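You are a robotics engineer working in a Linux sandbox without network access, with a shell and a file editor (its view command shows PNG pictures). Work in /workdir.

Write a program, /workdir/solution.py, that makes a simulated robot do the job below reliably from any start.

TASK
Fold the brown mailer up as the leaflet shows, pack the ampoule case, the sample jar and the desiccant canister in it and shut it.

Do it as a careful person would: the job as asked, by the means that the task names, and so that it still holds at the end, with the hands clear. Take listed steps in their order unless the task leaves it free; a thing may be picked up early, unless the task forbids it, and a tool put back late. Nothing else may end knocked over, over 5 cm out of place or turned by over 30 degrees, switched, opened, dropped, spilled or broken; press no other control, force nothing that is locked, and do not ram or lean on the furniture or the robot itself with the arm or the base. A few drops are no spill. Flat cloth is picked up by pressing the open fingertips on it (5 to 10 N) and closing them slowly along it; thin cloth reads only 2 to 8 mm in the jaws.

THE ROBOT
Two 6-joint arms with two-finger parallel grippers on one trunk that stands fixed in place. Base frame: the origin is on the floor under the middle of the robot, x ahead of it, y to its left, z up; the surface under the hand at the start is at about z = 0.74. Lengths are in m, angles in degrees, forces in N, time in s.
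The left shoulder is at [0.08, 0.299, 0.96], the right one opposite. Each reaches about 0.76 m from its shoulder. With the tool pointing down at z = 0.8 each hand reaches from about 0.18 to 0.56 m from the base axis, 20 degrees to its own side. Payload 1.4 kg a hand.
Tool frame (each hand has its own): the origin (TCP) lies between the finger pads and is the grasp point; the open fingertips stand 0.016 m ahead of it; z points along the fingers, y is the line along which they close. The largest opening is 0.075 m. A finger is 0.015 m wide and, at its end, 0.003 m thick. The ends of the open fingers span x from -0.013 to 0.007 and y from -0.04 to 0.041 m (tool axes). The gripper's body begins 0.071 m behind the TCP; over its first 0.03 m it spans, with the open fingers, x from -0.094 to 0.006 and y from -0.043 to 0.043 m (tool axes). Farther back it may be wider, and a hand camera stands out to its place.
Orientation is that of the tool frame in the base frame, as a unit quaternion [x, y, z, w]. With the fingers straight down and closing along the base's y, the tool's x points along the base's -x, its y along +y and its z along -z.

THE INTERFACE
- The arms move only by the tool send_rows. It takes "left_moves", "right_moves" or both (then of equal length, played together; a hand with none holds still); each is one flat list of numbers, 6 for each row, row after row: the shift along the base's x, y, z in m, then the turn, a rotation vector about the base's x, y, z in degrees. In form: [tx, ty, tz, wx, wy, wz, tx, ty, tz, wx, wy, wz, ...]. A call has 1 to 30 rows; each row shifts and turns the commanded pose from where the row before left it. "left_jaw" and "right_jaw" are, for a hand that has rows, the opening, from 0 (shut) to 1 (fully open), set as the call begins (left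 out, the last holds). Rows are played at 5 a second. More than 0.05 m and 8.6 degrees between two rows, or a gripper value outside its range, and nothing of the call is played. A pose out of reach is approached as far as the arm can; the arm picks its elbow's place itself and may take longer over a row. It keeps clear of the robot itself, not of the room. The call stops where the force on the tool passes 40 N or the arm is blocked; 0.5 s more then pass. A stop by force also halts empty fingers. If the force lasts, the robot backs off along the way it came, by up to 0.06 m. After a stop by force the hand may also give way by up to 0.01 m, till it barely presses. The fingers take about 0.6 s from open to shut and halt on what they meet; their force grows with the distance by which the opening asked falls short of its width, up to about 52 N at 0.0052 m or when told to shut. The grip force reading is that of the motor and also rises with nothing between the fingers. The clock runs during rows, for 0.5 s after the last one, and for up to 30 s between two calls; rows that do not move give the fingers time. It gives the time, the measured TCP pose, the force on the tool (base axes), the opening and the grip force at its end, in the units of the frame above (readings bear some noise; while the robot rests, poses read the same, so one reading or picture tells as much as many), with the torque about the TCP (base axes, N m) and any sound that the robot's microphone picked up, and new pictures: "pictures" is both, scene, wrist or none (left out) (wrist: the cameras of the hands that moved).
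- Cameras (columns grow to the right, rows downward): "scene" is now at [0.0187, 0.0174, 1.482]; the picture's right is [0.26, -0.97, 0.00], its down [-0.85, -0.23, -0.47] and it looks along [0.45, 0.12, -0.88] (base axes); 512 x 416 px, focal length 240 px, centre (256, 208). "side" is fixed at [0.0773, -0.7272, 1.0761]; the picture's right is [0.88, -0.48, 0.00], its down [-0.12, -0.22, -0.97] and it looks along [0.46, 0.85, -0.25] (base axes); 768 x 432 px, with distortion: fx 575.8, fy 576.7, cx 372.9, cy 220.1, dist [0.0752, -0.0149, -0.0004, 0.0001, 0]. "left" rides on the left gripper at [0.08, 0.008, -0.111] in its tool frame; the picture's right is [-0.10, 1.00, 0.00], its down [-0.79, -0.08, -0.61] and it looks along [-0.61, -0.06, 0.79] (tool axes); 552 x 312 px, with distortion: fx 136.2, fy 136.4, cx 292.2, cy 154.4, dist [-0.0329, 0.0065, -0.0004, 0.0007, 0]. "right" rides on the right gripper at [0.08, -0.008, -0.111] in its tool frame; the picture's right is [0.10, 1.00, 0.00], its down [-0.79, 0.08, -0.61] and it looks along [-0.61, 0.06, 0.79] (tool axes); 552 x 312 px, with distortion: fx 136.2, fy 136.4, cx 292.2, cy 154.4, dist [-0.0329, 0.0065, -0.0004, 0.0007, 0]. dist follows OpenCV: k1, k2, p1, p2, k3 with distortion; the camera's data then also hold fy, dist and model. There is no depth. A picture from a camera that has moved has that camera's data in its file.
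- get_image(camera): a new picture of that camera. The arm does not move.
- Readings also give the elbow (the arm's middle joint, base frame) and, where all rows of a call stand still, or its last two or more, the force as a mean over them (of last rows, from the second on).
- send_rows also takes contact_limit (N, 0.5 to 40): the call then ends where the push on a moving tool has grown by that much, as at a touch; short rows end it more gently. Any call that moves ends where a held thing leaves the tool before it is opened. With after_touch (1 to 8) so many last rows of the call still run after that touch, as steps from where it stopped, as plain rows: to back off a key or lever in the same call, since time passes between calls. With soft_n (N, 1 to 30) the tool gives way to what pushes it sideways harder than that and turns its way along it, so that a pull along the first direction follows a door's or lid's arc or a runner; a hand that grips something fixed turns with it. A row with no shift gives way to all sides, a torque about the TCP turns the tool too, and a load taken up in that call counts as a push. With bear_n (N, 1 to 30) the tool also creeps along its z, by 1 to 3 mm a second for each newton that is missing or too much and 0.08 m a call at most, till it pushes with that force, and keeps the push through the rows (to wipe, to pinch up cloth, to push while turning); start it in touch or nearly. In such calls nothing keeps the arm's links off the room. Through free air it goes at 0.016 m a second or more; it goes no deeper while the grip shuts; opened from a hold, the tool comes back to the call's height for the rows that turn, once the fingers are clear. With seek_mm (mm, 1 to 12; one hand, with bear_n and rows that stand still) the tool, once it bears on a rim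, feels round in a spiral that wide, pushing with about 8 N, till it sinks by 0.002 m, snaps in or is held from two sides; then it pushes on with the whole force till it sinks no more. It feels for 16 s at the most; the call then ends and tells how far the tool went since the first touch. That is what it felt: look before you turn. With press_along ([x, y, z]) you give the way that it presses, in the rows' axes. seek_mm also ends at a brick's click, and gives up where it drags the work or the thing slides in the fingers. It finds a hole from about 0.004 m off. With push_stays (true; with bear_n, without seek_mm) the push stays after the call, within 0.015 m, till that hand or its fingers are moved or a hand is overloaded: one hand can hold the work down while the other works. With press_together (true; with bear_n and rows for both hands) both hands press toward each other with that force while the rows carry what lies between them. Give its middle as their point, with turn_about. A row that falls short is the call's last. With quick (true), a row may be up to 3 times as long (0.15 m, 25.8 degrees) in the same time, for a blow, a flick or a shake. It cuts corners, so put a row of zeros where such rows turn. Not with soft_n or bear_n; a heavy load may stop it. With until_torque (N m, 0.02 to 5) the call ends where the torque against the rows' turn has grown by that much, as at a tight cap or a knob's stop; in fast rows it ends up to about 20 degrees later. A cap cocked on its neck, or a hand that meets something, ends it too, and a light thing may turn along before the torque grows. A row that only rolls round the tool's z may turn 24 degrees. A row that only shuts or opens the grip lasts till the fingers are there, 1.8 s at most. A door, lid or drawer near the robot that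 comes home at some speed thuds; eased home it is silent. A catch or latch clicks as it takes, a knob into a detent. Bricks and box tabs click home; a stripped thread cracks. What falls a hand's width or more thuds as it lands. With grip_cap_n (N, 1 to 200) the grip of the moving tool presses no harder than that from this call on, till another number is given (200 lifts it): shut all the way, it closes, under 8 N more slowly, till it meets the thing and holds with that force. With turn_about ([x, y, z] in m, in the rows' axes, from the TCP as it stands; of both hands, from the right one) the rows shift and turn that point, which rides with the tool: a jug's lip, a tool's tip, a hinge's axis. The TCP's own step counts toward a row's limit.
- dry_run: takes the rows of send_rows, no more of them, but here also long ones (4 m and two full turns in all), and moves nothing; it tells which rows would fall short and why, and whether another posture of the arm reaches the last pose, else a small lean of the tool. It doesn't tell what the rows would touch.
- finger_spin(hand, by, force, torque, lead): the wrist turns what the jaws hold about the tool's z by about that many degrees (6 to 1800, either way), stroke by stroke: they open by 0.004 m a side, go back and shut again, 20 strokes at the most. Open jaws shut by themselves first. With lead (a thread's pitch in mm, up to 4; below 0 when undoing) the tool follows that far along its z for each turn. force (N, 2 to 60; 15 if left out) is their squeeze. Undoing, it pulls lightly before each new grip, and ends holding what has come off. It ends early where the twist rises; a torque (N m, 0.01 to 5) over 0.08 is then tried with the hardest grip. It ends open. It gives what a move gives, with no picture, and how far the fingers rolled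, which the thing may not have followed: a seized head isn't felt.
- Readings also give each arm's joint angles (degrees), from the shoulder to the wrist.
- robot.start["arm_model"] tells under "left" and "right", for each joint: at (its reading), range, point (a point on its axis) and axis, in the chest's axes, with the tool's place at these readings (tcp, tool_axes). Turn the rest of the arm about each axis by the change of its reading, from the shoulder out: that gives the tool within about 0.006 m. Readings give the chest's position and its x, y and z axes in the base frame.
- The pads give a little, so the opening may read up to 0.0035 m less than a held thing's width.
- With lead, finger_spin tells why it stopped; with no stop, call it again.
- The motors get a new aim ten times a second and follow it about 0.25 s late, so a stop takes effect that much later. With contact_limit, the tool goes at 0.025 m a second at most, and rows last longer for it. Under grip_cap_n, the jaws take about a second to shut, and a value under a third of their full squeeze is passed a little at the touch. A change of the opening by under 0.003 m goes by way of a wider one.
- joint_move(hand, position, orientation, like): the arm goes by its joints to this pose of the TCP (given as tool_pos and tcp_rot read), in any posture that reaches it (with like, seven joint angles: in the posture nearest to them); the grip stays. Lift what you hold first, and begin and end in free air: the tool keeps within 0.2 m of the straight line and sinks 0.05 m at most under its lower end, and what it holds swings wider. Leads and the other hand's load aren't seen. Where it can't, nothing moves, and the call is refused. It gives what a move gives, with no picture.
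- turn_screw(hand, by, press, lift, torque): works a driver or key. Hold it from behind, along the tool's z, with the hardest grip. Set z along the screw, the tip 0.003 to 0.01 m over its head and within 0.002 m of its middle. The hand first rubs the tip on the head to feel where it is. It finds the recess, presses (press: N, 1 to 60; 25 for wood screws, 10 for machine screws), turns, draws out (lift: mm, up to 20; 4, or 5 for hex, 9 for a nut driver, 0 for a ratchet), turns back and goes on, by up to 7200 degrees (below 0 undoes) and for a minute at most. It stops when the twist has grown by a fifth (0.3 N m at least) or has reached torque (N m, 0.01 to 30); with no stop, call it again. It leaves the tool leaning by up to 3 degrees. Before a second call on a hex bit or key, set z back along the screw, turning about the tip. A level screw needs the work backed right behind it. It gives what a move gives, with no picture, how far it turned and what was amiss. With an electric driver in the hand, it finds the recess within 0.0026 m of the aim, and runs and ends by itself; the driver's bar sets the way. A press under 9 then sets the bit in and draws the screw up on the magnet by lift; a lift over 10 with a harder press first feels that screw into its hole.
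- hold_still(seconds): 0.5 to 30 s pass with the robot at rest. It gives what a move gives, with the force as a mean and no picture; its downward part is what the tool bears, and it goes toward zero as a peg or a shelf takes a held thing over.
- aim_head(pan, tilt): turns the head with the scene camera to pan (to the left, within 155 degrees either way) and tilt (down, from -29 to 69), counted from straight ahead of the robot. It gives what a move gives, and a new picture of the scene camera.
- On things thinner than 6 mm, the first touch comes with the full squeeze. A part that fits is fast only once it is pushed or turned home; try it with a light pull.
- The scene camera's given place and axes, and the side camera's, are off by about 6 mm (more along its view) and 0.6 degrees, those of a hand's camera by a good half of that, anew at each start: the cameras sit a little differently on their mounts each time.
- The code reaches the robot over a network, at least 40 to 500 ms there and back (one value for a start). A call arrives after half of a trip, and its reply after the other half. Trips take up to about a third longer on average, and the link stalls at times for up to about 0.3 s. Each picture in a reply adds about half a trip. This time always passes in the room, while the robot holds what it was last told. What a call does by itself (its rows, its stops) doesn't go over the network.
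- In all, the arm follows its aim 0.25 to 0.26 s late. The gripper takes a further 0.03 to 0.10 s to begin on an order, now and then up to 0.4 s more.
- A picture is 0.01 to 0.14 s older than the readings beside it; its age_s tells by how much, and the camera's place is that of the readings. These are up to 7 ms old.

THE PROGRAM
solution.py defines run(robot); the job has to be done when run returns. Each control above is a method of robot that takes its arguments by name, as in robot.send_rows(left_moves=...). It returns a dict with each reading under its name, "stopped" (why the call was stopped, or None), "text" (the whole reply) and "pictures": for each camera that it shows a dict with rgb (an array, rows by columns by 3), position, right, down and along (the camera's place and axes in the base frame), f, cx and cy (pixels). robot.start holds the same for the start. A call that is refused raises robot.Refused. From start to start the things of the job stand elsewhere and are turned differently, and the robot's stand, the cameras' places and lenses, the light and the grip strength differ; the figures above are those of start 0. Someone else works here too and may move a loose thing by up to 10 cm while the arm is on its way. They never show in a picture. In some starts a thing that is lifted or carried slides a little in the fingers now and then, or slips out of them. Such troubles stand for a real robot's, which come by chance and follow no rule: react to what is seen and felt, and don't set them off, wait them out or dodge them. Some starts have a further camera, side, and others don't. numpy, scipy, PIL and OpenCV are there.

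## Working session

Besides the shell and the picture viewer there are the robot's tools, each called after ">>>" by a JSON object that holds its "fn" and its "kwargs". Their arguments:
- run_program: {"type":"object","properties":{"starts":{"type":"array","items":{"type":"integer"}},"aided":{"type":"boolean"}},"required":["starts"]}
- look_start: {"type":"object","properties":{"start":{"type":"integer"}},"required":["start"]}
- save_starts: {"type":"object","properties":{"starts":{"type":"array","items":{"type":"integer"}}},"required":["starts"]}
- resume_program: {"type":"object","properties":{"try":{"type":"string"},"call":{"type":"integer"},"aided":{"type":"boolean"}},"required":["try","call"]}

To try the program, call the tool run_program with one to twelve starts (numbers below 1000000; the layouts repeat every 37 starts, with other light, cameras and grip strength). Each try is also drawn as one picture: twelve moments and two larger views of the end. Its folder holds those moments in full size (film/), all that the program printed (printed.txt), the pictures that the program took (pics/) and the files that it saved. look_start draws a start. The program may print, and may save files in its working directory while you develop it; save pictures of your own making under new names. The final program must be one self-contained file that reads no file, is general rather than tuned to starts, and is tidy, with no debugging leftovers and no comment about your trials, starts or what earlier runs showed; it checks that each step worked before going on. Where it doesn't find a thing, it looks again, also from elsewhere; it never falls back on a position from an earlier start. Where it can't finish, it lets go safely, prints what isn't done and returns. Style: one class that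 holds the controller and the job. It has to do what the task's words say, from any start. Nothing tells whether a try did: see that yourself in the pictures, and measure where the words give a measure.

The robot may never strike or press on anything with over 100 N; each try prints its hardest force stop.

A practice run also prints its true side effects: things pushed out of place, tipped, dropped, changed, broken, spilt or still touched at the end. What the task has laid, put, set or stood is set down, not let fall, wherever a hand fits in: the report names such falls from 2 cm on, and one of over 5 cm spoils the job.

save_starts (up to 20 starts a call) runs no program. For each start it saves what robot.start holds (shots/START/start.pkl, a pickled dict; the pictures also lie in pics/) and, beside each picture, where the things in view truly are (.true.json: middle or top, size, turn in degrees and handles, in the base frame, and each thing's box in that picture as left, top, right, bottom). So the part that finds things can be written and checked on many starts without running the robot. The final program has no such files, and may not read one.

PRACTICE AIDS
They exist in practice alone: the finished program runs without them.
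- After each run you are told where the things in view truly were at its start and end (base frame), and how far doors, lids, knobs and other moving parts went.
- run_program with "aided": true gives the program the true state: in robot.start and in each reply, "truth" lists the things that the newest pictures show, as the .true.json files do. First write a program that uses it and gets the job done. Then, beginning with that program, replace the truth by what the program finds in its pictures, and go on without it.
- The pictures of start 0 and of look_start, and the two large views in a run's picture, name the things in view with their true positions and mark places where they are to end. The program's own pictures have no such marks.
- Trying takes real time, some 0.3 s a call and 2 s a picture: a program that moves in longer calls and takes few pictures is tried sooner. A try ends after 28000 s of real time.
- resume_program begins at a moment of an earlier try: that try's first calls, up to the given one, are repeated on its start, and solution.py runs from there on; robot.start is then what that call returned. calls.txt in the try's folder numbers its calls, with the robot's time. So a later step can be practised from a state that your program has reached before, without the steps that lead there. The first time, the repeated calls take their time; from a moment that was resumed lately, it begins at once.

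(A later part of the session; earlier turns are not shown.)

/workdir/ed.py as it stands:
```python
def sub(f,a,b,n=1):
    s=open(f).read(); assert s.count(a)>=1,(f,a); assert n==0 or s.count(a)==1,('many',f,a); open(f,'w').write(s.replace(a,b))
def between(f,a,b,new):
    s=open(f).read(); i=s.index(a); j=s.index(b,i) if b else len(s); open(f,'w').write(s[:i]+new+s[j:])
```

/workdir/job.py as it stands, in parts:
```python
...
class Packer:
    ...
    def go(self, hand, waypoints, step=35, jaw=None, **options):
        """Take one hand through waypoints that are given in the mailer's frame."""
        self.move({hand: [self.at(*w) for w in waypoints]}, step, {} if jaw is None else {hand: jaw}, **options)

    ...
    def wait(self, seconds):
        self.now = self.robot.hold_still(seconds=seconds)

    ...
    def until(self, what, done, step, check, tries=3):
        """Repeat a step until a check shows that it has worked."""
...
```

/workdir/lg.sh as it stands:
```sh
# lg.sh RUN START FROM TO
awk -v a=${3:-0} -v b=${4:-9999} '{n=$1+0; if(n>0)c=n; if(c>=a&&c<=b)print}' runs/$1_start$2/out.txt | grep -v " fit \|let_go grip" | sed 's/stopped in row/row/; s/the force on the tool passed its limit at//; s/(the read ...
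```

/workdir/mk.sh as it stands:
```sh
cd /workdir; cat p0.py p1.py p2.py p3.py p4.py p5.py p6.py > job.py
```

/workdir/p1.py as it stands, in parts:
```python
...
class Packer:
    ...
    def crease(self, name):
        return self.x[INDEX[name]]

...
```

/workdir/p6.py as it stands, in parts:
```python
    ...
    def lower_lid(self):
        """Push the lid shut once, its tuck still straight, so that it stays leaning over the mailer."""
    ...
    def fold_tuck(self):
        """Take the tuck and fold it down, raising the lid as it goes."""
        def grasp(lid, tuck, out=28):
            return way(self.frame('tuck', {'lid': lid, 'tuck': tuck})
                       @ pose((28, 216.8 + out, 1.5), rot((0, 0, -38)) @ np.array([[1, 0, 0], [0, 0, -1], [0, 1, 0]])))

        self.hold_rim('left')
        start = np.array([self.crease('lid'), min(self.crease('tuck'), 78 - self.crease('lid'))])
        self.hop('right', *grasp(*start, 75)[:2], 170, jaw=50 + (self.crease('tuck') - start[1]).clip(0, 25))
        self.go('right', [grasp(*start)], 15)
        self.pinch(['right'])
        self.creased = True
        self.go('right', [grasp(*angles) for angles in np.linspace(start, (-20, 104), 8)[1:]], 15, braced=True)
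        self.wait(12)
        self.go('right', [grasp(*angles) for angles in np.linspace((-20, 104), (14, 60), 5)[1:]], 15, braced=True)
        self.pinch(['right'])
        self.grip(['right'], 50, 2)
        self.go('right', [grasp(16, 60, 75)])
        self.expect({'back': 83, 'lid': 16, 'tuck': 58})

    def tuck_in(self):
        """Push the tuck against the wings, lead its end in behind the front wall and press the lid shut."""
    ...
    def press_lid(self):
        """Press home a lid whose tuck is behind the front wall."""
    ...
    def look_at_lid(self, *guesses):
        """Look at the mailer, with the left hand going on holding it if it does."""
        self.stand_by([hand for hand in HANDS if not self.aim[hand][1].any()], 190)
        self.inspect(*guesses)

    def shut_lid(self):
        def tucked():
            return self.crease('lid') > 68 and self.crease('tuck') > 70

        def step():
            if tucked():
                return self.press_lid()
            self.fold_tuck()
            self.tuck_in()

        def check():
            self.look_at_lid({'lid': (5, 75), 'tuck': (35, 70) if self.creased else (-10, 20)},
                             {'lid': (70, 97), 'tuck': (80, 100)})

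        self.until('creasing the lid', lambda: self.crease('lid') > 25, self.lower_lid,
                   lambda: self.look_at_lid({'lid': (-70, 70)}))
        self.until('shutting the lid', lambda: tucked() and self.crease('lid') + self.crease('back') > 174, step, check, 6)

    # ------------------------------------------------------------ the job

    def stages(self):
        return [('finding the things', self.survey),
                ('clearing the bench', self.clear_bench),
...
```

```bash
cd /workdir; python - <<'E'
from ed import *
between('p6.py',"    def shut_lid(self):","    # ------------------------------------------------------------ the job",'''    def shut_lid(self):
        def tucked():
            return self.crease('lid') > 68 and self.crease('tuck') > 70

        def step():
            if tucked():
                self.press_lid()
            elif self.crease('lid') + self.crease('tuck') < 28:
                self.lower_lid()
            else:
                self.fold_tuck()
                self.tuck_in()

        def check():
            if self.creased:
                self.look_at_lid({'lid': (5, 75), 'tuck': (35, 70)}, {'lid': (70, 97), 'tuck': (80, 100)})
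            else:
                self.look_at_lid({'lid': (-70, 70), 'tuck': (-10, 20)})

        self.until('shutting the lid', lambda: tucked() and self.crease('lid') + self.crease('back') > 174, step, check, 8)

''')
sub('p6.py',"        self.creased = True\n","")
sub('p6.py',"        self.wait(12)\n        self.go('right', [grasp(","        self.creased = True\n        self.wait(12)\n        self.go('right', [grasp(")
E
sh mk.sh; python -c "import job"
```

```text
(no output)
```

>>> {"fn": "resume_program", "kwargs": {"try": "066_start0", "call": 289, "aided": true}}

```text
start 0: the program ran to its end; ended at 1216 s after 237 calls; force stops 0; side effects: ampoule case was let fall 4 cm into its place; picture: runs/075_start0/film.png
truly, at the start (base frame, m): brown mailer middle [0.449, 0.107, 0.742], turned -72.0 degrees; ampoule case middle [0.337, -0.204, 0.749], turned 98.0 degrees; brown mailer inside top [0.453, 0.108, 0.743], turned -72.0 degrees; sample jar middle [0.33, 0.352, 0.752], turned -32.0 degrees; desiccant canister middle [0.508, 0.336, 0.748], turned 88.0 degrees; brown mailer right front ear middle [0.407, -0.026, 0.741], turned to -0.0 degrees (shut 90.0, open 0.0); brown mailer front wall middle [0.371, 0.082, 0.741], turned to 0.0 degrees (shut 90.0, open 0.0); brown mailer left inner wall middle [0.391, 0.285, 0.742], turned to 0.0 degrees (shut 90.0, open 0.0); brown mailer left wall top middle [0.401, 0.254, 0.742], turned to -0.0 degrees (shut 90.0, open 0.0); brown mailer left front ear middle [0.336, 0.19, 0.741], turned to -0.0 degrees (shut 90.0, open 0.0); brown mailer right outer wall middle [0.487, -0.009, 0.742], turned to 0.0 degrees (shut 90.0, open 0.0); brown mailer left outer wall middle [0.411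, 0.224, 0.742], turned to -0.0 degrees (shut 90.0, open 0.0); brown mailer right wall top middle [0.497, -0.04, 0.742], turned to 0.0 degrees (shut 90.0, open 0.0); brown mailer right inner wall middle [0.507, -0.07, 0.742], turned to 0.0 degrees (shut 90.0, open 0.0); brown mailer left back ear middle [0.492, 0.241, 0.742], turned to 0.0 degrees (shut 90.0, open 0.0); brown mailer right back ear middle [0.562, 0.025, 0.742], turned to 0.0 degrees (shut 90.0, open 0.0)
truly, at the end (base frame, m): brown mailer middle [0.416, 0.071, 0.741], turned -105.0 degrees; ampoule case middle [0.418, -0.043, 0.749], turned -16.0 degrees; brown mailer inside top [0.42, 0.07, 0.743], turned -105.0 degrees; sample jar middle [0.421, 0.051, 0.755], turned -60.0 degrees; desiccant canister middle [0.369, 0.034, 0.751], turned 63.0 degrees; brown mailer left lid wing middle [0.469, 0.139, 0.852], turned to 97.9 degrees (shut 90.0, open 0.0); brown mailer right lid wing middle [0.427, -0.014, 0.852], turned to 97.9 degrees (shut 90.0, open 0.0); brown mailer left wall top middle [0.44, 0.158, 0.8], turned to 87.1 degrees (shut 90.0, open 0.0); brown mailer tuck flap middle [0.443, 0.064, 0.914], turned to 64.6 degrees (shut 90.0, open 0.0); brown mailer right wall top middle [0.393, -0.016, 0.8], turned to 85.9 degrees (shut 90.0, open 0.0); brown mailer left outer wall middle [0.441, 0.162, 0.771], turned to 89.5 degrees (shut 90.0, open 0.0); brown mailer left inner wall middle [0.439, 0.155, 0.771], turned to 92.1 degrees (shut 90.0, open 0.0); brown mailer left back ear middle [0.47, 0.15, 0.77], turned to 89.5 degrees (shut 90.0, open 0.0); brown mailer right outer wall middle [0.392, -0.019, 0.771], turned to 89.5 degrees (shut 90.0, open 0.0); brown mailer right inner wall middle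 [0.394, -0.012, 0.772], turned to 93.4 degrees (shut 90.0, open 0.0); brown mailer lid middle [0.468, 0.057, 0.852], turned to 4.7 degrees (shut 90.0, open 0.0)
truly, parts that move: brown mailer right front ear turns from 90 (shut) to 0 (open) degrees: -0 at the start, -0 to -0 on the way, -0 at the end; brown mailer front wall turns from 90 (shut) to 0 (open) degrees: 0 at the start, 0 to 90.1 on the way, 90 at the end; brown mailer left inner wall turns from 90 (shut) to 0 (open) degrees: 0 at the start, 0 to 98.5 on the way, 92.1 at the end; brown mailer left wall top turns from 90 (shut) to 0 (open) degrees: -0 at the start, -0 to 87.1 on the way, 87.1 at the end; brown mailer left front ear turns from 90 (shut) to 0 (open) degrees: -0 at the start, -0 to -0 on the way, -0 at the end; brown mailer right outer wall turns from 90 (shut) to 0 (open) degrees: 0 at the start, 0 to 90.5 on the way, 89.5 at the end; brown mailer left outer wall turns from 90 (shut) to 0 (open) degrees: -0 at the start, -0 to 90.5 on the way, 89.5 at the end; brown mailer right wall top turns from 90 (shut) to 0 (open) degrees: 0 at the start, 0 to 85.9 on the way, 85.9 at the end
Setback with shutting the lid: the right hand has strayed from its way
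Setback with shutting the lid: the right hand has strayed from its way
Setback with shutting the lid: the right hand has strayed from its way
Setback with shutting the lid: the right hand has strayed from its way
Setback with shutting the lid: stopped in row 2 (right hand): the held thing left the tool; the commanded pose is now the measured one
Setback with shutting the lid: the right hand has strayed from its way
Setback with shutting the lid: stopped in row 1 (right hand): the held thing left the tool; the commanded pose is now the measured one
Setback with shutting the lid: the right hand has strayed from its way
```

```bash
cd /workdir; W=170 sh lg.sh 075 0 289 560 | sed 's/ jar=[^ ]*//; s/ can=[^ ]*//; s/ cas=[^ ]*//' | head -330
```

```text
290 work/stand_by L -170,-5,127 e0,2,-3 F0,-1,1 g53 R 174,5,132 e-1,-3,2 F0,1,-1 g46 back=89 front=90 Lbe=90 Linn=98 Lout=90 Lrim=81 Lwin=-1 lid=-44 Rout=90 Rrim=86 Rwin=
290 SEARCH 460,115,-91
290 SEE 447,107,-90 err 5,3,0 s:272/295/353 l:181/199/352 r:150/166/383 2.3s 
-- creasing the wings call 290 t=700 cpu=3
291 crease_wings/fly L -155,106,96 e-1,2,-4 F0,0,0 g44 R 152,103,102 e-2,-1,2 F1,0,0 g44 Rinn=94 tuck=-1
292 crease_wings L -105,106,97 e1,2,-4 F0,-1,0 g44 R 105,104,103 e-1,0,2 F0,0,0 g44 
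293 crease_wings L -101,96,107 e1,0,-2 F0,-1,-2 g2 R 103,97,110 e1,1,1 F-1,0,-1 g2 Lwin=23 lid=-48 Rwin=24 M=443,104,-90/0
294 crease_wings/pinch grip 2.3 2.3 
295 crease_wings L -92,91,114 e5,1,-1 F-1,-1,0 g2 R 78,80,124 e3,-8,6 F2,-2,0 g2 Lwin=50 lid=-46 Rwin=104 M=439,105,-94/0
296 crease_wings L -73,87,115 e2,-1,-3 F0,0,0 g2 R 99,90,116 e3,0,1 F0,0,-1 g2 Lwin=109 lid=-48 Rwin=50 M=440,104,-91/0
297 crease_wings L -96,91,113 e-1,2,-3 F0,-1,0 g2 R 95,92,118 e0,2,2 F0,0,0 g2 back=88 Lwin=55 Rwin=56 M=442,104,-90/1
298 crease_wings grip 30.5 29.9 back=89 Lwin=56 lid=-47 Rwin=55 M=443,104,-90/0
299 crease_wings L -118,67,138 e2,1,-4 F-2,-3,2 g30 R 119,66,142 e-1,0,0 F0,0,0 g30 
300 SEE 447,106,-90 err 4,2,0 Lwin=57(56) Rwin=59(55) lid=-46(-47) s:343/372/413 l:111/121/351 r:172/195/387 2.4s 
-- the left wing call 300 t=730 cpu=6
302 hold_rim/press R 92,-15,60 e2,-5,-4 F0,0,-25 
303 pinch_wing/fly L -154,100,105 e-1,0,0 F0,1,1 g48 Rinn=93
304 pinch_wing L -116,101,100 e0,1,-5 F0,0,1 g48
305 pinch_wing L -99,96,103 e4,-1,-4 F1,-1,-1 g48 Lwin=76 lid=-42
306 pinch_wing L -84,94,103 e4,-2,-8 F1,-2,-2 g48 Lwin=107 lid=-41
307 pinch_wing L -74,96,107 e5,-4,-5 F2,0,-1 g48 Lwin=122 lid=-44
308 pinch_wing L -64,97,109 e7,-4,-3 F2,0,-1 g36 Lwin=133 lid=-48 M=443,104,-91/0
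309 pinch_wing L -63,100,107 e1,-2,-4 F3,0,0 g24 Lwin=147 lid=-46
310 pinch_wing grip 11.0 Lwin=172 lid=-43 M=443,105,-91/0
311 pinch_wing L -76,86,115 e-1,1,-5 F0,-1,-1 g74 Lwin=99
312 pinch_wing L -152,86,116 e-2,1,-4 F0,-2,0 g74 
314 SEE 448,107,-90 err 5,2,1 Lwin=98(99) Rwin=59(55) lid=-43(-43) s:328/359/402 l:139/153/343 r:181/219/388 1.6s 
-- the right wing call 314 t=762 cpu=8
316 hold_rim/press L -90,-11,58 e0,-1,-6 F0,-1,-27 
317 pinch_wing/fly R 153,95,110 e1,-2,3 F0,0,0 g48 Linn=96 Lrim=83
318 pinch_wing R 114,99,112 e-1,1,4 F0,0,0 g48 
319 pinch_wing R 98,95,113 e-3,0,4 F-1,0,0 g48 Linn=95 Lrim=85 lid=-42 Rwin=78
320 pinch_wing R 84,92,114 e-5,-1,5 F-2,0,0 g48 lid=-40 Rwin=104
321 pinch_wing R 75,94,111 e-4,-2,7 F-2,0,0 g48 Rwin=120
322 pinch_wing R 61,93,110 e-9,-5,8 F-2,0,0 g36 Lrim=86 lid=-46 Rwin=136
323 pinch_wing R 61,97,107 e-3,-1,5 F-2,0,0 g24 Linn=94 lid=-44 Rwin=151 M=444,105,-90/0
324 pinch_wing grip 11.5 Lwin=98 lid=-41 Rwin=172 M=443,105,-90/0
325 pinch_wing R 77,82,120 e2,0,-2 F0,-1,1 g75 Lrim=87 lid=-42 Rwin=99
326 pinch_wing R 150,78,122 e0,-3,0 F0,0,1 g75 
328 SEE 449,107,-90 err 6,2,0 Lwin=103(98) Rwin=104(99) lid=-42(-42) s:354/385/444 l:138/146/345 r:154/192/387 2.1s 
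-- shutting the lid call 328 t=794 cpu=11
330 hold_rim/press L -89,-11,57 e1,-1,-6 F-1,-1,-26 Linn=93
331 lower_lid/fly R 102,163,129 e-1,-1,4 F0,1,1 M=443,104,-90/0
332 lower_lid R 57,161,128 e-1,-3,4 F0,0,0 
334 lower_lid R 60,-71,69 e2,0,-1 F0,0,-1 back=90 Rwin=98 tuck=0
335 lower_lid R 108,1,185 e0,1,1 F-1,1,0 lid=49
337 SEE 445,108,-90 err 2,4,0 lid=51(49) tuck=-11(0) s:332/359/388 l:62/120/274 r:151/221/352 1.5s 
-- shutting the lid call 337 t=822 cpu=13
339 fold_tuck R 29,-47,147 e1,-3,-1 F-2,2,-2 g51 
340 fold_tuck/pinch grip 2.1 tuck=-9
341 fold_tuck R 29,62,163 e1,-1,2 F0,0,0 g2 back=84 lid=-12 tuck=100 M=444,104,-90/0
343 fold_tuck R 28,3,168 e0,0,-1 F0,0,0 g2 lid=21 tuck=58
344 fold_tuck/pinch grip 2.1
345 fold_tuck grip 50.2 lid=14
346 fold_tuck R 28,-48,180 e0,-1,0 F-2,2,-1 g50 Lbe=91
348 tuck_in R 8,0,178 e0,-1,0 F-1,1,-2 g58 lid=31 tuck=63
349 tuck_in R 11,-17,152 e3,4,1 F-1,1,-2 g58 lid=44 tuck=68
350 tuck_in R 13,-16,128 e7,5,-4 F-1,2,-2 g58 lid=51 tuck=80
351 tuck_in R 13,-9,115 e11,5,-4 F-2,4,-3 g59 lid=52 tuck=94
352 tuck_in R 5,9,110 e5,13,-1 F-1,3,-3 g58 lid=34 tuck=103
353 tuck_in R 3,18,116 e1,34,11 F1,-2,-1 g48 back=88 lid=19 tuck=116 M=443,104,-90/0
!! Setback with shutting the lid: the right hand has strayed from its way
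354 let_go L -87,1,66 e-1,7,8 F1,1,-3 R 4,18,116 e1,0,-1 F-1,0,0 g48 Lbe=89 Lrim=86 M=443,103,-91/0
357 let_go/release L -89,-5,103 e-2,1,-1 F1,0,-1 R 28,8,155 e0,3,3 F-1,1,-1 g64 M=442,103,-91/0
358 SEE 447,105,-91 err 5,2,0 lid=19(15) tuck=65(67) s:378/409/416 l:265/290/400 r:255/274/398 2.4s 
-- shutting the lid call 358 t=872 cpu=16
360 hold_rim/press L -90,-10,57 e0,0,-6 F0,-1,-27 Lbe=90
362 fold_tuck R 29,3,169 e1,-2,0 F-2,2,-1 g56 
363 fold_tuck/pinch grip 2.1 lid=13 tuck=62
364 fold_tuck R 28,68,159 e0,-6,-1 F-2,5,0 g2 lid=-24 tuck=104
366 fold_tuck R 26,15,174 e-2,0,1 F2,-2,1 g2 Lrim=87 lid=6 tuck=65
367 fold_tuck/pinch grip 2.0 
368 fold_tuck grip 49.8 
369 fold_tuck R 28,-34,187 e0,0,1 F-1,1,0 g50 
370 tuck_in/fly R 10,39,214 e2,0,0 F0,-1,0 g58 M=442,103,-90/0
371 tuck_in R 9,2,178 e1,1,0 F0,0,-1 g58 lid=22 tuck=72
372 tuck_in R 11,-17,151 e3,4,1 F0,0,-2 g58 lid=36 tuck=78 M=442,102,-90/0
373 tuck_in R 12,-14,132 e6,7,0 F0,2,-2 g58 lid=41 tuck=91
374 tuck_in R 12,-7,115 e9,7,-2 F-1,2,-2 g58 lid=45 tuck=107
375 tuck_in R 15,18,107 e14,24,-2 F0,0,-1 g58 lid=17 tuck=67
376 tuck_in R 13,19,107 e16,40,2 F0,-3,0 g47 lid=18 tuck=71 M=441,102,-91/0
!! Setback with shutting the lid: the right hand has strayed from its way
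377 STOP let_go row 7 (right hand): the held thing left the tool
378 let_go L -88,-10,62 e0,2,4 F1,0,-2 R 13,20,110 e-1,0,2 F-1,1,-1 g46 lid=16 tuck=67 M=439,101,-92/0
378 let_go L -88,-10,62 e0,2,4 F1,0,-2 R 13,20,110 e-1,0,2 F-1,1,-1 g46 
381 let_go/release L -88,-12,101 e1,-1,-2 F-1,-1,1 R 15,17,149 e1,-3,-4 F0,0,0 g46 lid=11 tuck=66 M=437,101,-92/0
382 look_at_lid/stand_by L -171,-5,187 e-1,-2,-3 F0,-1,2 R 173,4,191 e1,1,1 F-1,1,-2 g46 lid=7 tuck=64 M=438,91,-96/0
384 settle r 0,0,0 l 0,0,-1 
387 SEE 443,93,-95 err 5,2,1 lid=11(7) tuck=62(64) s:379/410/413 l:207/229/412 r:225/245/365 2.4s 
-- shutting the lid call 387 t=931 cpu=20
389 hold_rim/press L -88,-15,58 e2,-5,-6 F-1,-1,-26 M=437,91,-96/0
390 fold_tuck/fly R 29,-26,190 e1,-3,-1 F-3,3,-1 g50 M=437,91,-95/0
391 fold_tuck R 28,19,171 e0,-1,-3 F0,0,0 g50 
392 fold_tuck/pinch grip 2.0 tuck=63
393 fold_tuck R 27,73,157 e-1,-1,-3 F1,-1,1 g2 lid=-24 tuck=104
395 fold_tuck R 26,16,171 e-2,1,-1 F1,-1,1 g2 lid=8 tuck=63 M=438,90,-95/0
396 fold_tuck/pinch grip 2.1 
397 fold_tuck grip 49.9 lid=6
398 fold_tuck R 27,-31,185 e-1,2,-1 F1,-2,1 g50 
400 tuck_in R 8,2,177 e0,1,-1 F0,0,-1 g58 lid=23 tuck=72 M=437,90,-95/0
401 tuck_in R 10,-16,150 e2,5,-1 F1,-1,-1 g58 lid=38 tuck=79
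402 tuck_in R 12,-15,130 e5,7,-3 F1,1,-1 g58 lid=44 tuck=91
403 tuck_in R 12,-7,114 e8,8,-5 F0,2,-1 g58 Linn=92 lid=43 tuck=109
404 tuck_in R 14,17,106 e12,24,-5 F0,0,0 g58 lid=17 tuck=67
405 tuck_in R 13,18,109 e14,39,0 F0,-3,0 g47 lid=18 tuck=70 M=436,90,-96/0
!! Setback with shutting the lid: the right hand has strayed from its way
406 STOP let_go row 6 (right hand): the held thing left the tool
407 let_go L -87,-14,64 e0,2,6 F1,0,-2 R 12,18,108 e0,0,0 F0,0,0 g46 lid=17 tuck=67
407 let_go L -87,-14,64 e0,2,6 F1,0,-2 R 12,18,108 e0,0,0 F0,0,0 g46 
410 let_go/release L -87,-16,103 e0,0,0 F0,0,0 R 14,18,147 e1,0,-6 F1,-1,1 g46 Linn=93 lid=11 tuck=65 M=433,90,-96/0
411 look_at_lid/stand_by L -172,-16,185 e-3,-1,-5 F1,-1,3 R 183,18,191 e3,1,1 F-1,0,-1 g46 lid=6 tuck=63 M=433,80,-100/0
413 settle r 0,0,0 l 0,0,0 
416 SEE 438,83,-99 err 5,3,1 lid=9(6) tuck=57(63) s:373/402/408 l:207/235/403 r:217/234/372 2.5s 
-- shutting the lid call 416 t=989 cpu=24
418 hold_rim/press L -89,-14,58 e1,-4,-6 F-1,-1,-26 Linn=92
420 fold_tuck R 29,23,175 e1,-1,-2 F0,0,0 g50 
421 fold_tuck/pinch grip 2.1 lid=4 tuck=60
422 fold_tuck R 28,71,157 e0,-2,-3 F0,1,0 g2 lid=-24 tuck=105 M=433,80,-99/0
424 fold_tuck R 27,12,172 e-1,-2,0 F0,1,-1 g2 lid=9 tuck=62
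425 fold_tuck/pinch grip 2.1 
426 fold_tuck grip 50.2 lid=6
427 fold_tuck R 30,-37,185 e2,-2,0 F-1,2,0 g50 
428 tuck_in/fly R 10,39,213 e2,0,-1 F1,-1,1 g58
429 tuck_in R 10,2,177 e2,2,-1 F1,-1,0 g58 lid=23 tuck=72
430 tuck_in R 13,-15,149 e5,6,-2 F1,-1,0 g58 lid=37 tuck=80
431 tuck_in R 14,-15,127 e9,7,-6 F0,1,-1 g58 lid=45 tuck=92
432 tuck_in R 14,-9,113 e12,7,-8 F-1,2,-2 g58 lid=46 tuck=107
433 tuck_in R 13,17,108 e15,24,-6 F1,-1,0 g58 lid=16 tuck=67
434 tuck_in R 12,18,109 e17,39,-1 F-1,-3,0 g47 lid=17 tuck=71 M=431,79,-100/0
!! Setback with shutting the lid: the right hand has strayed from its way
435 STOP let_go row 7 (right hand): the held thing left the tool
436 let_go L -88,-14,62 e0,1,4 F1,1,-2 R 11,18,109 e-1,0,0 F0,0,0 g46 tuck=67
436 let_go L -88,-14,62 e0,1,4 F1,1,-2 R 11,18,109 e-1,0,0 F0,0,0 g46 
439 let_go/release L -88,-16,102 e0,-1,-1 F0,0,1 R 13,18,151 e1,0,-4 F1,-1,2 g46 Lbe=89 lid=10 tuck=65 M=428,79,-100/0
440 look_at_lid/stand_by L -167,-30,186 e1,-2,-4 F0,0,2 R 187,32,190 e0,1,0 F0,0,0 g46 lid=5 M=429,75,-102/0
442 settle r 0,1,0 l 0,0,0 
445 SEE 434,78,-102 err 5,3,0 lid=7(5) tuck=64(65) s:375/402/407 l:239/268/396 r:208/228/358 2.6s 
-- shutting the lid call 445 t=1046 cpu=27
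447 hold_rim/press L -91,-13,58 e-1,-3,-6 F0,-1,-27 Lbe=90
449 fold_tuck R 28,24,173 e0,0,-1 F0,0,0 g50 
450 fold_tuck/pinch grip 1.9 lid=4
451 fold_tuck R 28,68,158 e0,-4,-2 F-1,2,-1 g2 lid=-21 tuck=103
453 fold_tuck R 27,10,170 e-1,-2,-2 F0,0,0 g2 lid=11 tuck=61
454 fold_tuck/pinch grip 1.8
455 fold_tuck grip 50.2 lid=6
456 fold_tuck R 29,-37,186 e1,0,2 F0,0,0 g50 
458 tuck_in R 8,1,175 e0,0,-3 F1,-1,0 g58 lid=24 tuck=73
459 tuck_in R 11,-17,146 e3,4,-5 F1,-1,-1 g58 lid=38 tuck=80
460 tuck_in R 12,-13,130 e6,8,-5 F1,0,0 g58 lid=42 tuck=92
461 tuck_in R 12,-7,116 e8,8,-5 F0,2,-1 g58 lid=44 tuck=108
462 tuck_in R 13,19,105 e11,26,-7 F0,-1,0 g58 lid=16 tuck=67
463 STOP tuck_in row 2 (right hand): the held thing left the tool
463 tuck_in R 14,20,108 e15,41,-3 F0,0,0 g49 lid=15 tuck=68 M=426,75,-103/0
!! Setback with shutting the lid: row 2 (right hand): the held thing left the tool
464 let_go L -88,-12,62 e0,0,0 F0,0,0 R 14,20,107 e0,0,0 F0,0,0 g46 Lbe=89 lid=16 tuck=67
467 let_go/release L -88,-22,97 e-1,-10,-11 F-1,0,4 R 15,21,148 e1,0,-4 F0,0,1 g46 lid=9 M=425,75,-103/0
468 look_at_lid/stand_by L -170,-42,179 e-3,-6,-11 F2,-3,8 R 191,37,189 e1,-3,-1 F0,1,0 g46 lid=4 tuck=66 M=425,72,-104/0
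470 settle r 0,0,0 l 0,0,0 
473 SEE 431,74,-104 err 6,2,0 lid=7(4) tuck=62(66) s:360/387/405 l:210/223/395 r:204/219/369 2.5s 
-- shutting the lid call 473 t=1101 cpu=31
475 hold_rim/press L -90,-13,58 e0,-3,-6 F0,-1,-27 
477 fold_tuck R 30,26,174 e2,0,-2 F0,0,0 g50 M=425,71,-104/0
478 fold_tuck/pinch grip 1.9 lid=3 tuck=63
479 fold_tuck R 29,69,159 e1,-3,-1 F-1,2,0 g2 lid=-22 tuck=103
481 fold_tuck R 29,12,170 e1,-1,-2 F0,0,0 g2 lid=10 tuck=62
482 fold_tuck/pinch grip 2.1 
483 fold_tuck grip 49.8 lid=6
484 fold_tuck R 30,-38,183 e2,-2,-2 F-1,1,-1 g50 
486 tuck_in R 9,1,178 e1,0,0 F0,0,-1 g58 lid=22 tuck=72
487 tuck_in R 11,-17,148 e3,4,-3 F1,0,-1 g58 lid=37 tuck=82
488 tuck_in R 13,-14,130 e7,8,-4 F0,1,-1 g58 lid=41 tuck=93
489 tuck_in R 13,-7,116 e10,9,-4 F-1,2,-2 g58 lid=44 tuck=108
490 tuck_in R 14,18,106 e14,25,-6 F0,0,0 g58 lid=16 tuck=67
491 tuck_in R 13,17,107 e17,38,-2 F-1,-3,-1 g47 lid=18 tuck=70 M=424,71,-104/0
!! Setback with shutting the lid: the right hand has strayed from its way
492 let_go L -90,-13,64 e-2,1,6 F1,1,-3 R 15,20,106 e2,3,0 F1,-1,1 g46 lid=17 tuck=69 M=423,71,-104/0
493 STOP let_go row 1 (right hand): the held thing left the tool
!! Setback with shutting the lid: row 1 (right hand): the held thing left the tool
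494 shut_lid/park L -187,-153,321 e0,-2,1 F0,0,0 R 381,-10,322 e1,-1,2 F0,1,-1 g46 lid=4 tuck=64 M=421,72,-104/0
496 settle r 0,0,0 l 0,0,0 
497 SEE 426,75,-104 err 5,3,0 lid=6(4) tuck=60(64) s:368/395/404 l:225/240/396 r:195/222/382 2.5s 
-- shutting the lid call 497 t=1159 cpu=35
499 hold_rim/press L -90,-14,58 e0,-4,-6 F0,-1,-27 
501 fold_tuck R 29,26,174 e1,-1,-3 F0,0,0 g50 
502 fold_tuck/pinch grip 2.0 lid=3 tuck=61
503 fold_tuck R 27,68,158 e-1,-3,-2 F0,1,0 g2 lid=-22 tuck=104
505 fold_tuck R 27,11,171 e-1,0,-1 F1,-1,0 g2 lid=9 tuck=63
506 fold_tuck/pinch grip 2.1 lid=10
507 fold_tuck grip 49.5 lid=6 tuck=62
508 fold_tuck R 30,-39,181 e2,-2,-3 F-1,1,0 g50 
510 tuck_in R 6,1,176 e-2,0,-2 F1,-1,0 g58 lid=23 tuck=72
511 tuck_in R 9,-16,148 e1,5,-3 F2,-1,-1 g58 lid=37 tuck=81
512 tuck_in R 11,-15,131 e4,7,-3 F0,1,-1 g58 lid=42 tuck=90
513 tuck_in R 11,-7,115 e5,8,-5 F0,2,-2 g58 lid=44 tuck=107
514 tuck_in R 16,18,104 e12,25,-7 F1,-1,1 g58 lid=16 tuck=67
515 tuck_in R 16,18,105 e17,39,-4 F0,-3,0 g47 lid=18 tuck=70 M=419,71,-105/0
!! Setback with shutting the lid: the right hand has strayed from its way
516 STOP let_go row 6 (right hand): the held thing left the tool
517 let_go L -88,-13,63 e1,2,5 F0,0,-2 R 17,18,105 e0,0,0 F0,0,0 g46 lid=17 tuck=67 M=418,71,-105/0
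517 let_go L -88,-13,63 e1,2,5 F0,0,-2 R 17,18,105 e0,0,0 F0,0,0 g46 
520 let_go/release L -88,-17,99 e0,-2,-5 F0,-1,1 R 16,18,146 e0,0,-4 F1,-1,1 g46 lid=10 tuck=65 M=416,71,-105/0
521 look_at_lid/stand_by L -168,-42,188 e-3,0,-2 F1,-2,3 R 195,49,189 e1,-1,-1 F0,0,1 g46 lid=5
523 settle r 0,0,0 l 0,0,0 
526 SEE 422,74,-106 err 6,3,-1 lid=9(5) tuck=61(65) s:347/358/391 l:230/241/395 r:224/256/408 2.1s 
 last):
  File "solution.py", line 12, in run
    try: P.work()
         ~~~~~~^^
  File "/workdir/exp.py", line 8, in work
    s.pinched=set(); s.creased=False; s.look(); s.straight=s.x[BOX].copy(); s.fold_wings(); s.shut_lid()
                                                                                            ~~~~~~~~~~^^
  File "/workdir/job.py", line 1811, in shut_lid
    self.until('shutting the lid', lambda: tucked() and self.crease('lid') + self.crease('back') > 174, step, check, 8)
    ~~~~~~~~~~^^^^^^^^^^^^^^^^^^^^^^^^^^^^^^^^^^^^^^^^^^^^^^^^^^^^^^^^^^^^^^^^^^^^^^^^^^^^^^^^^^^^^^^^^^^^^^^^^^^^^^^^^
  File "/workdir/dev.py", line 113, in until
    super().until(what,done,go,check,tries)
    ~~~~~~~~~~~~~^^^^^^^^^^^^^^^^^^^^^^^^^^
  File "/workdir/job.py", line 995, in until
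    raise RuntimeError(f'could not manage {what}')
RuntimeError: could not manage shutting the lid

END call 526 t=1215 cpu=38 
```

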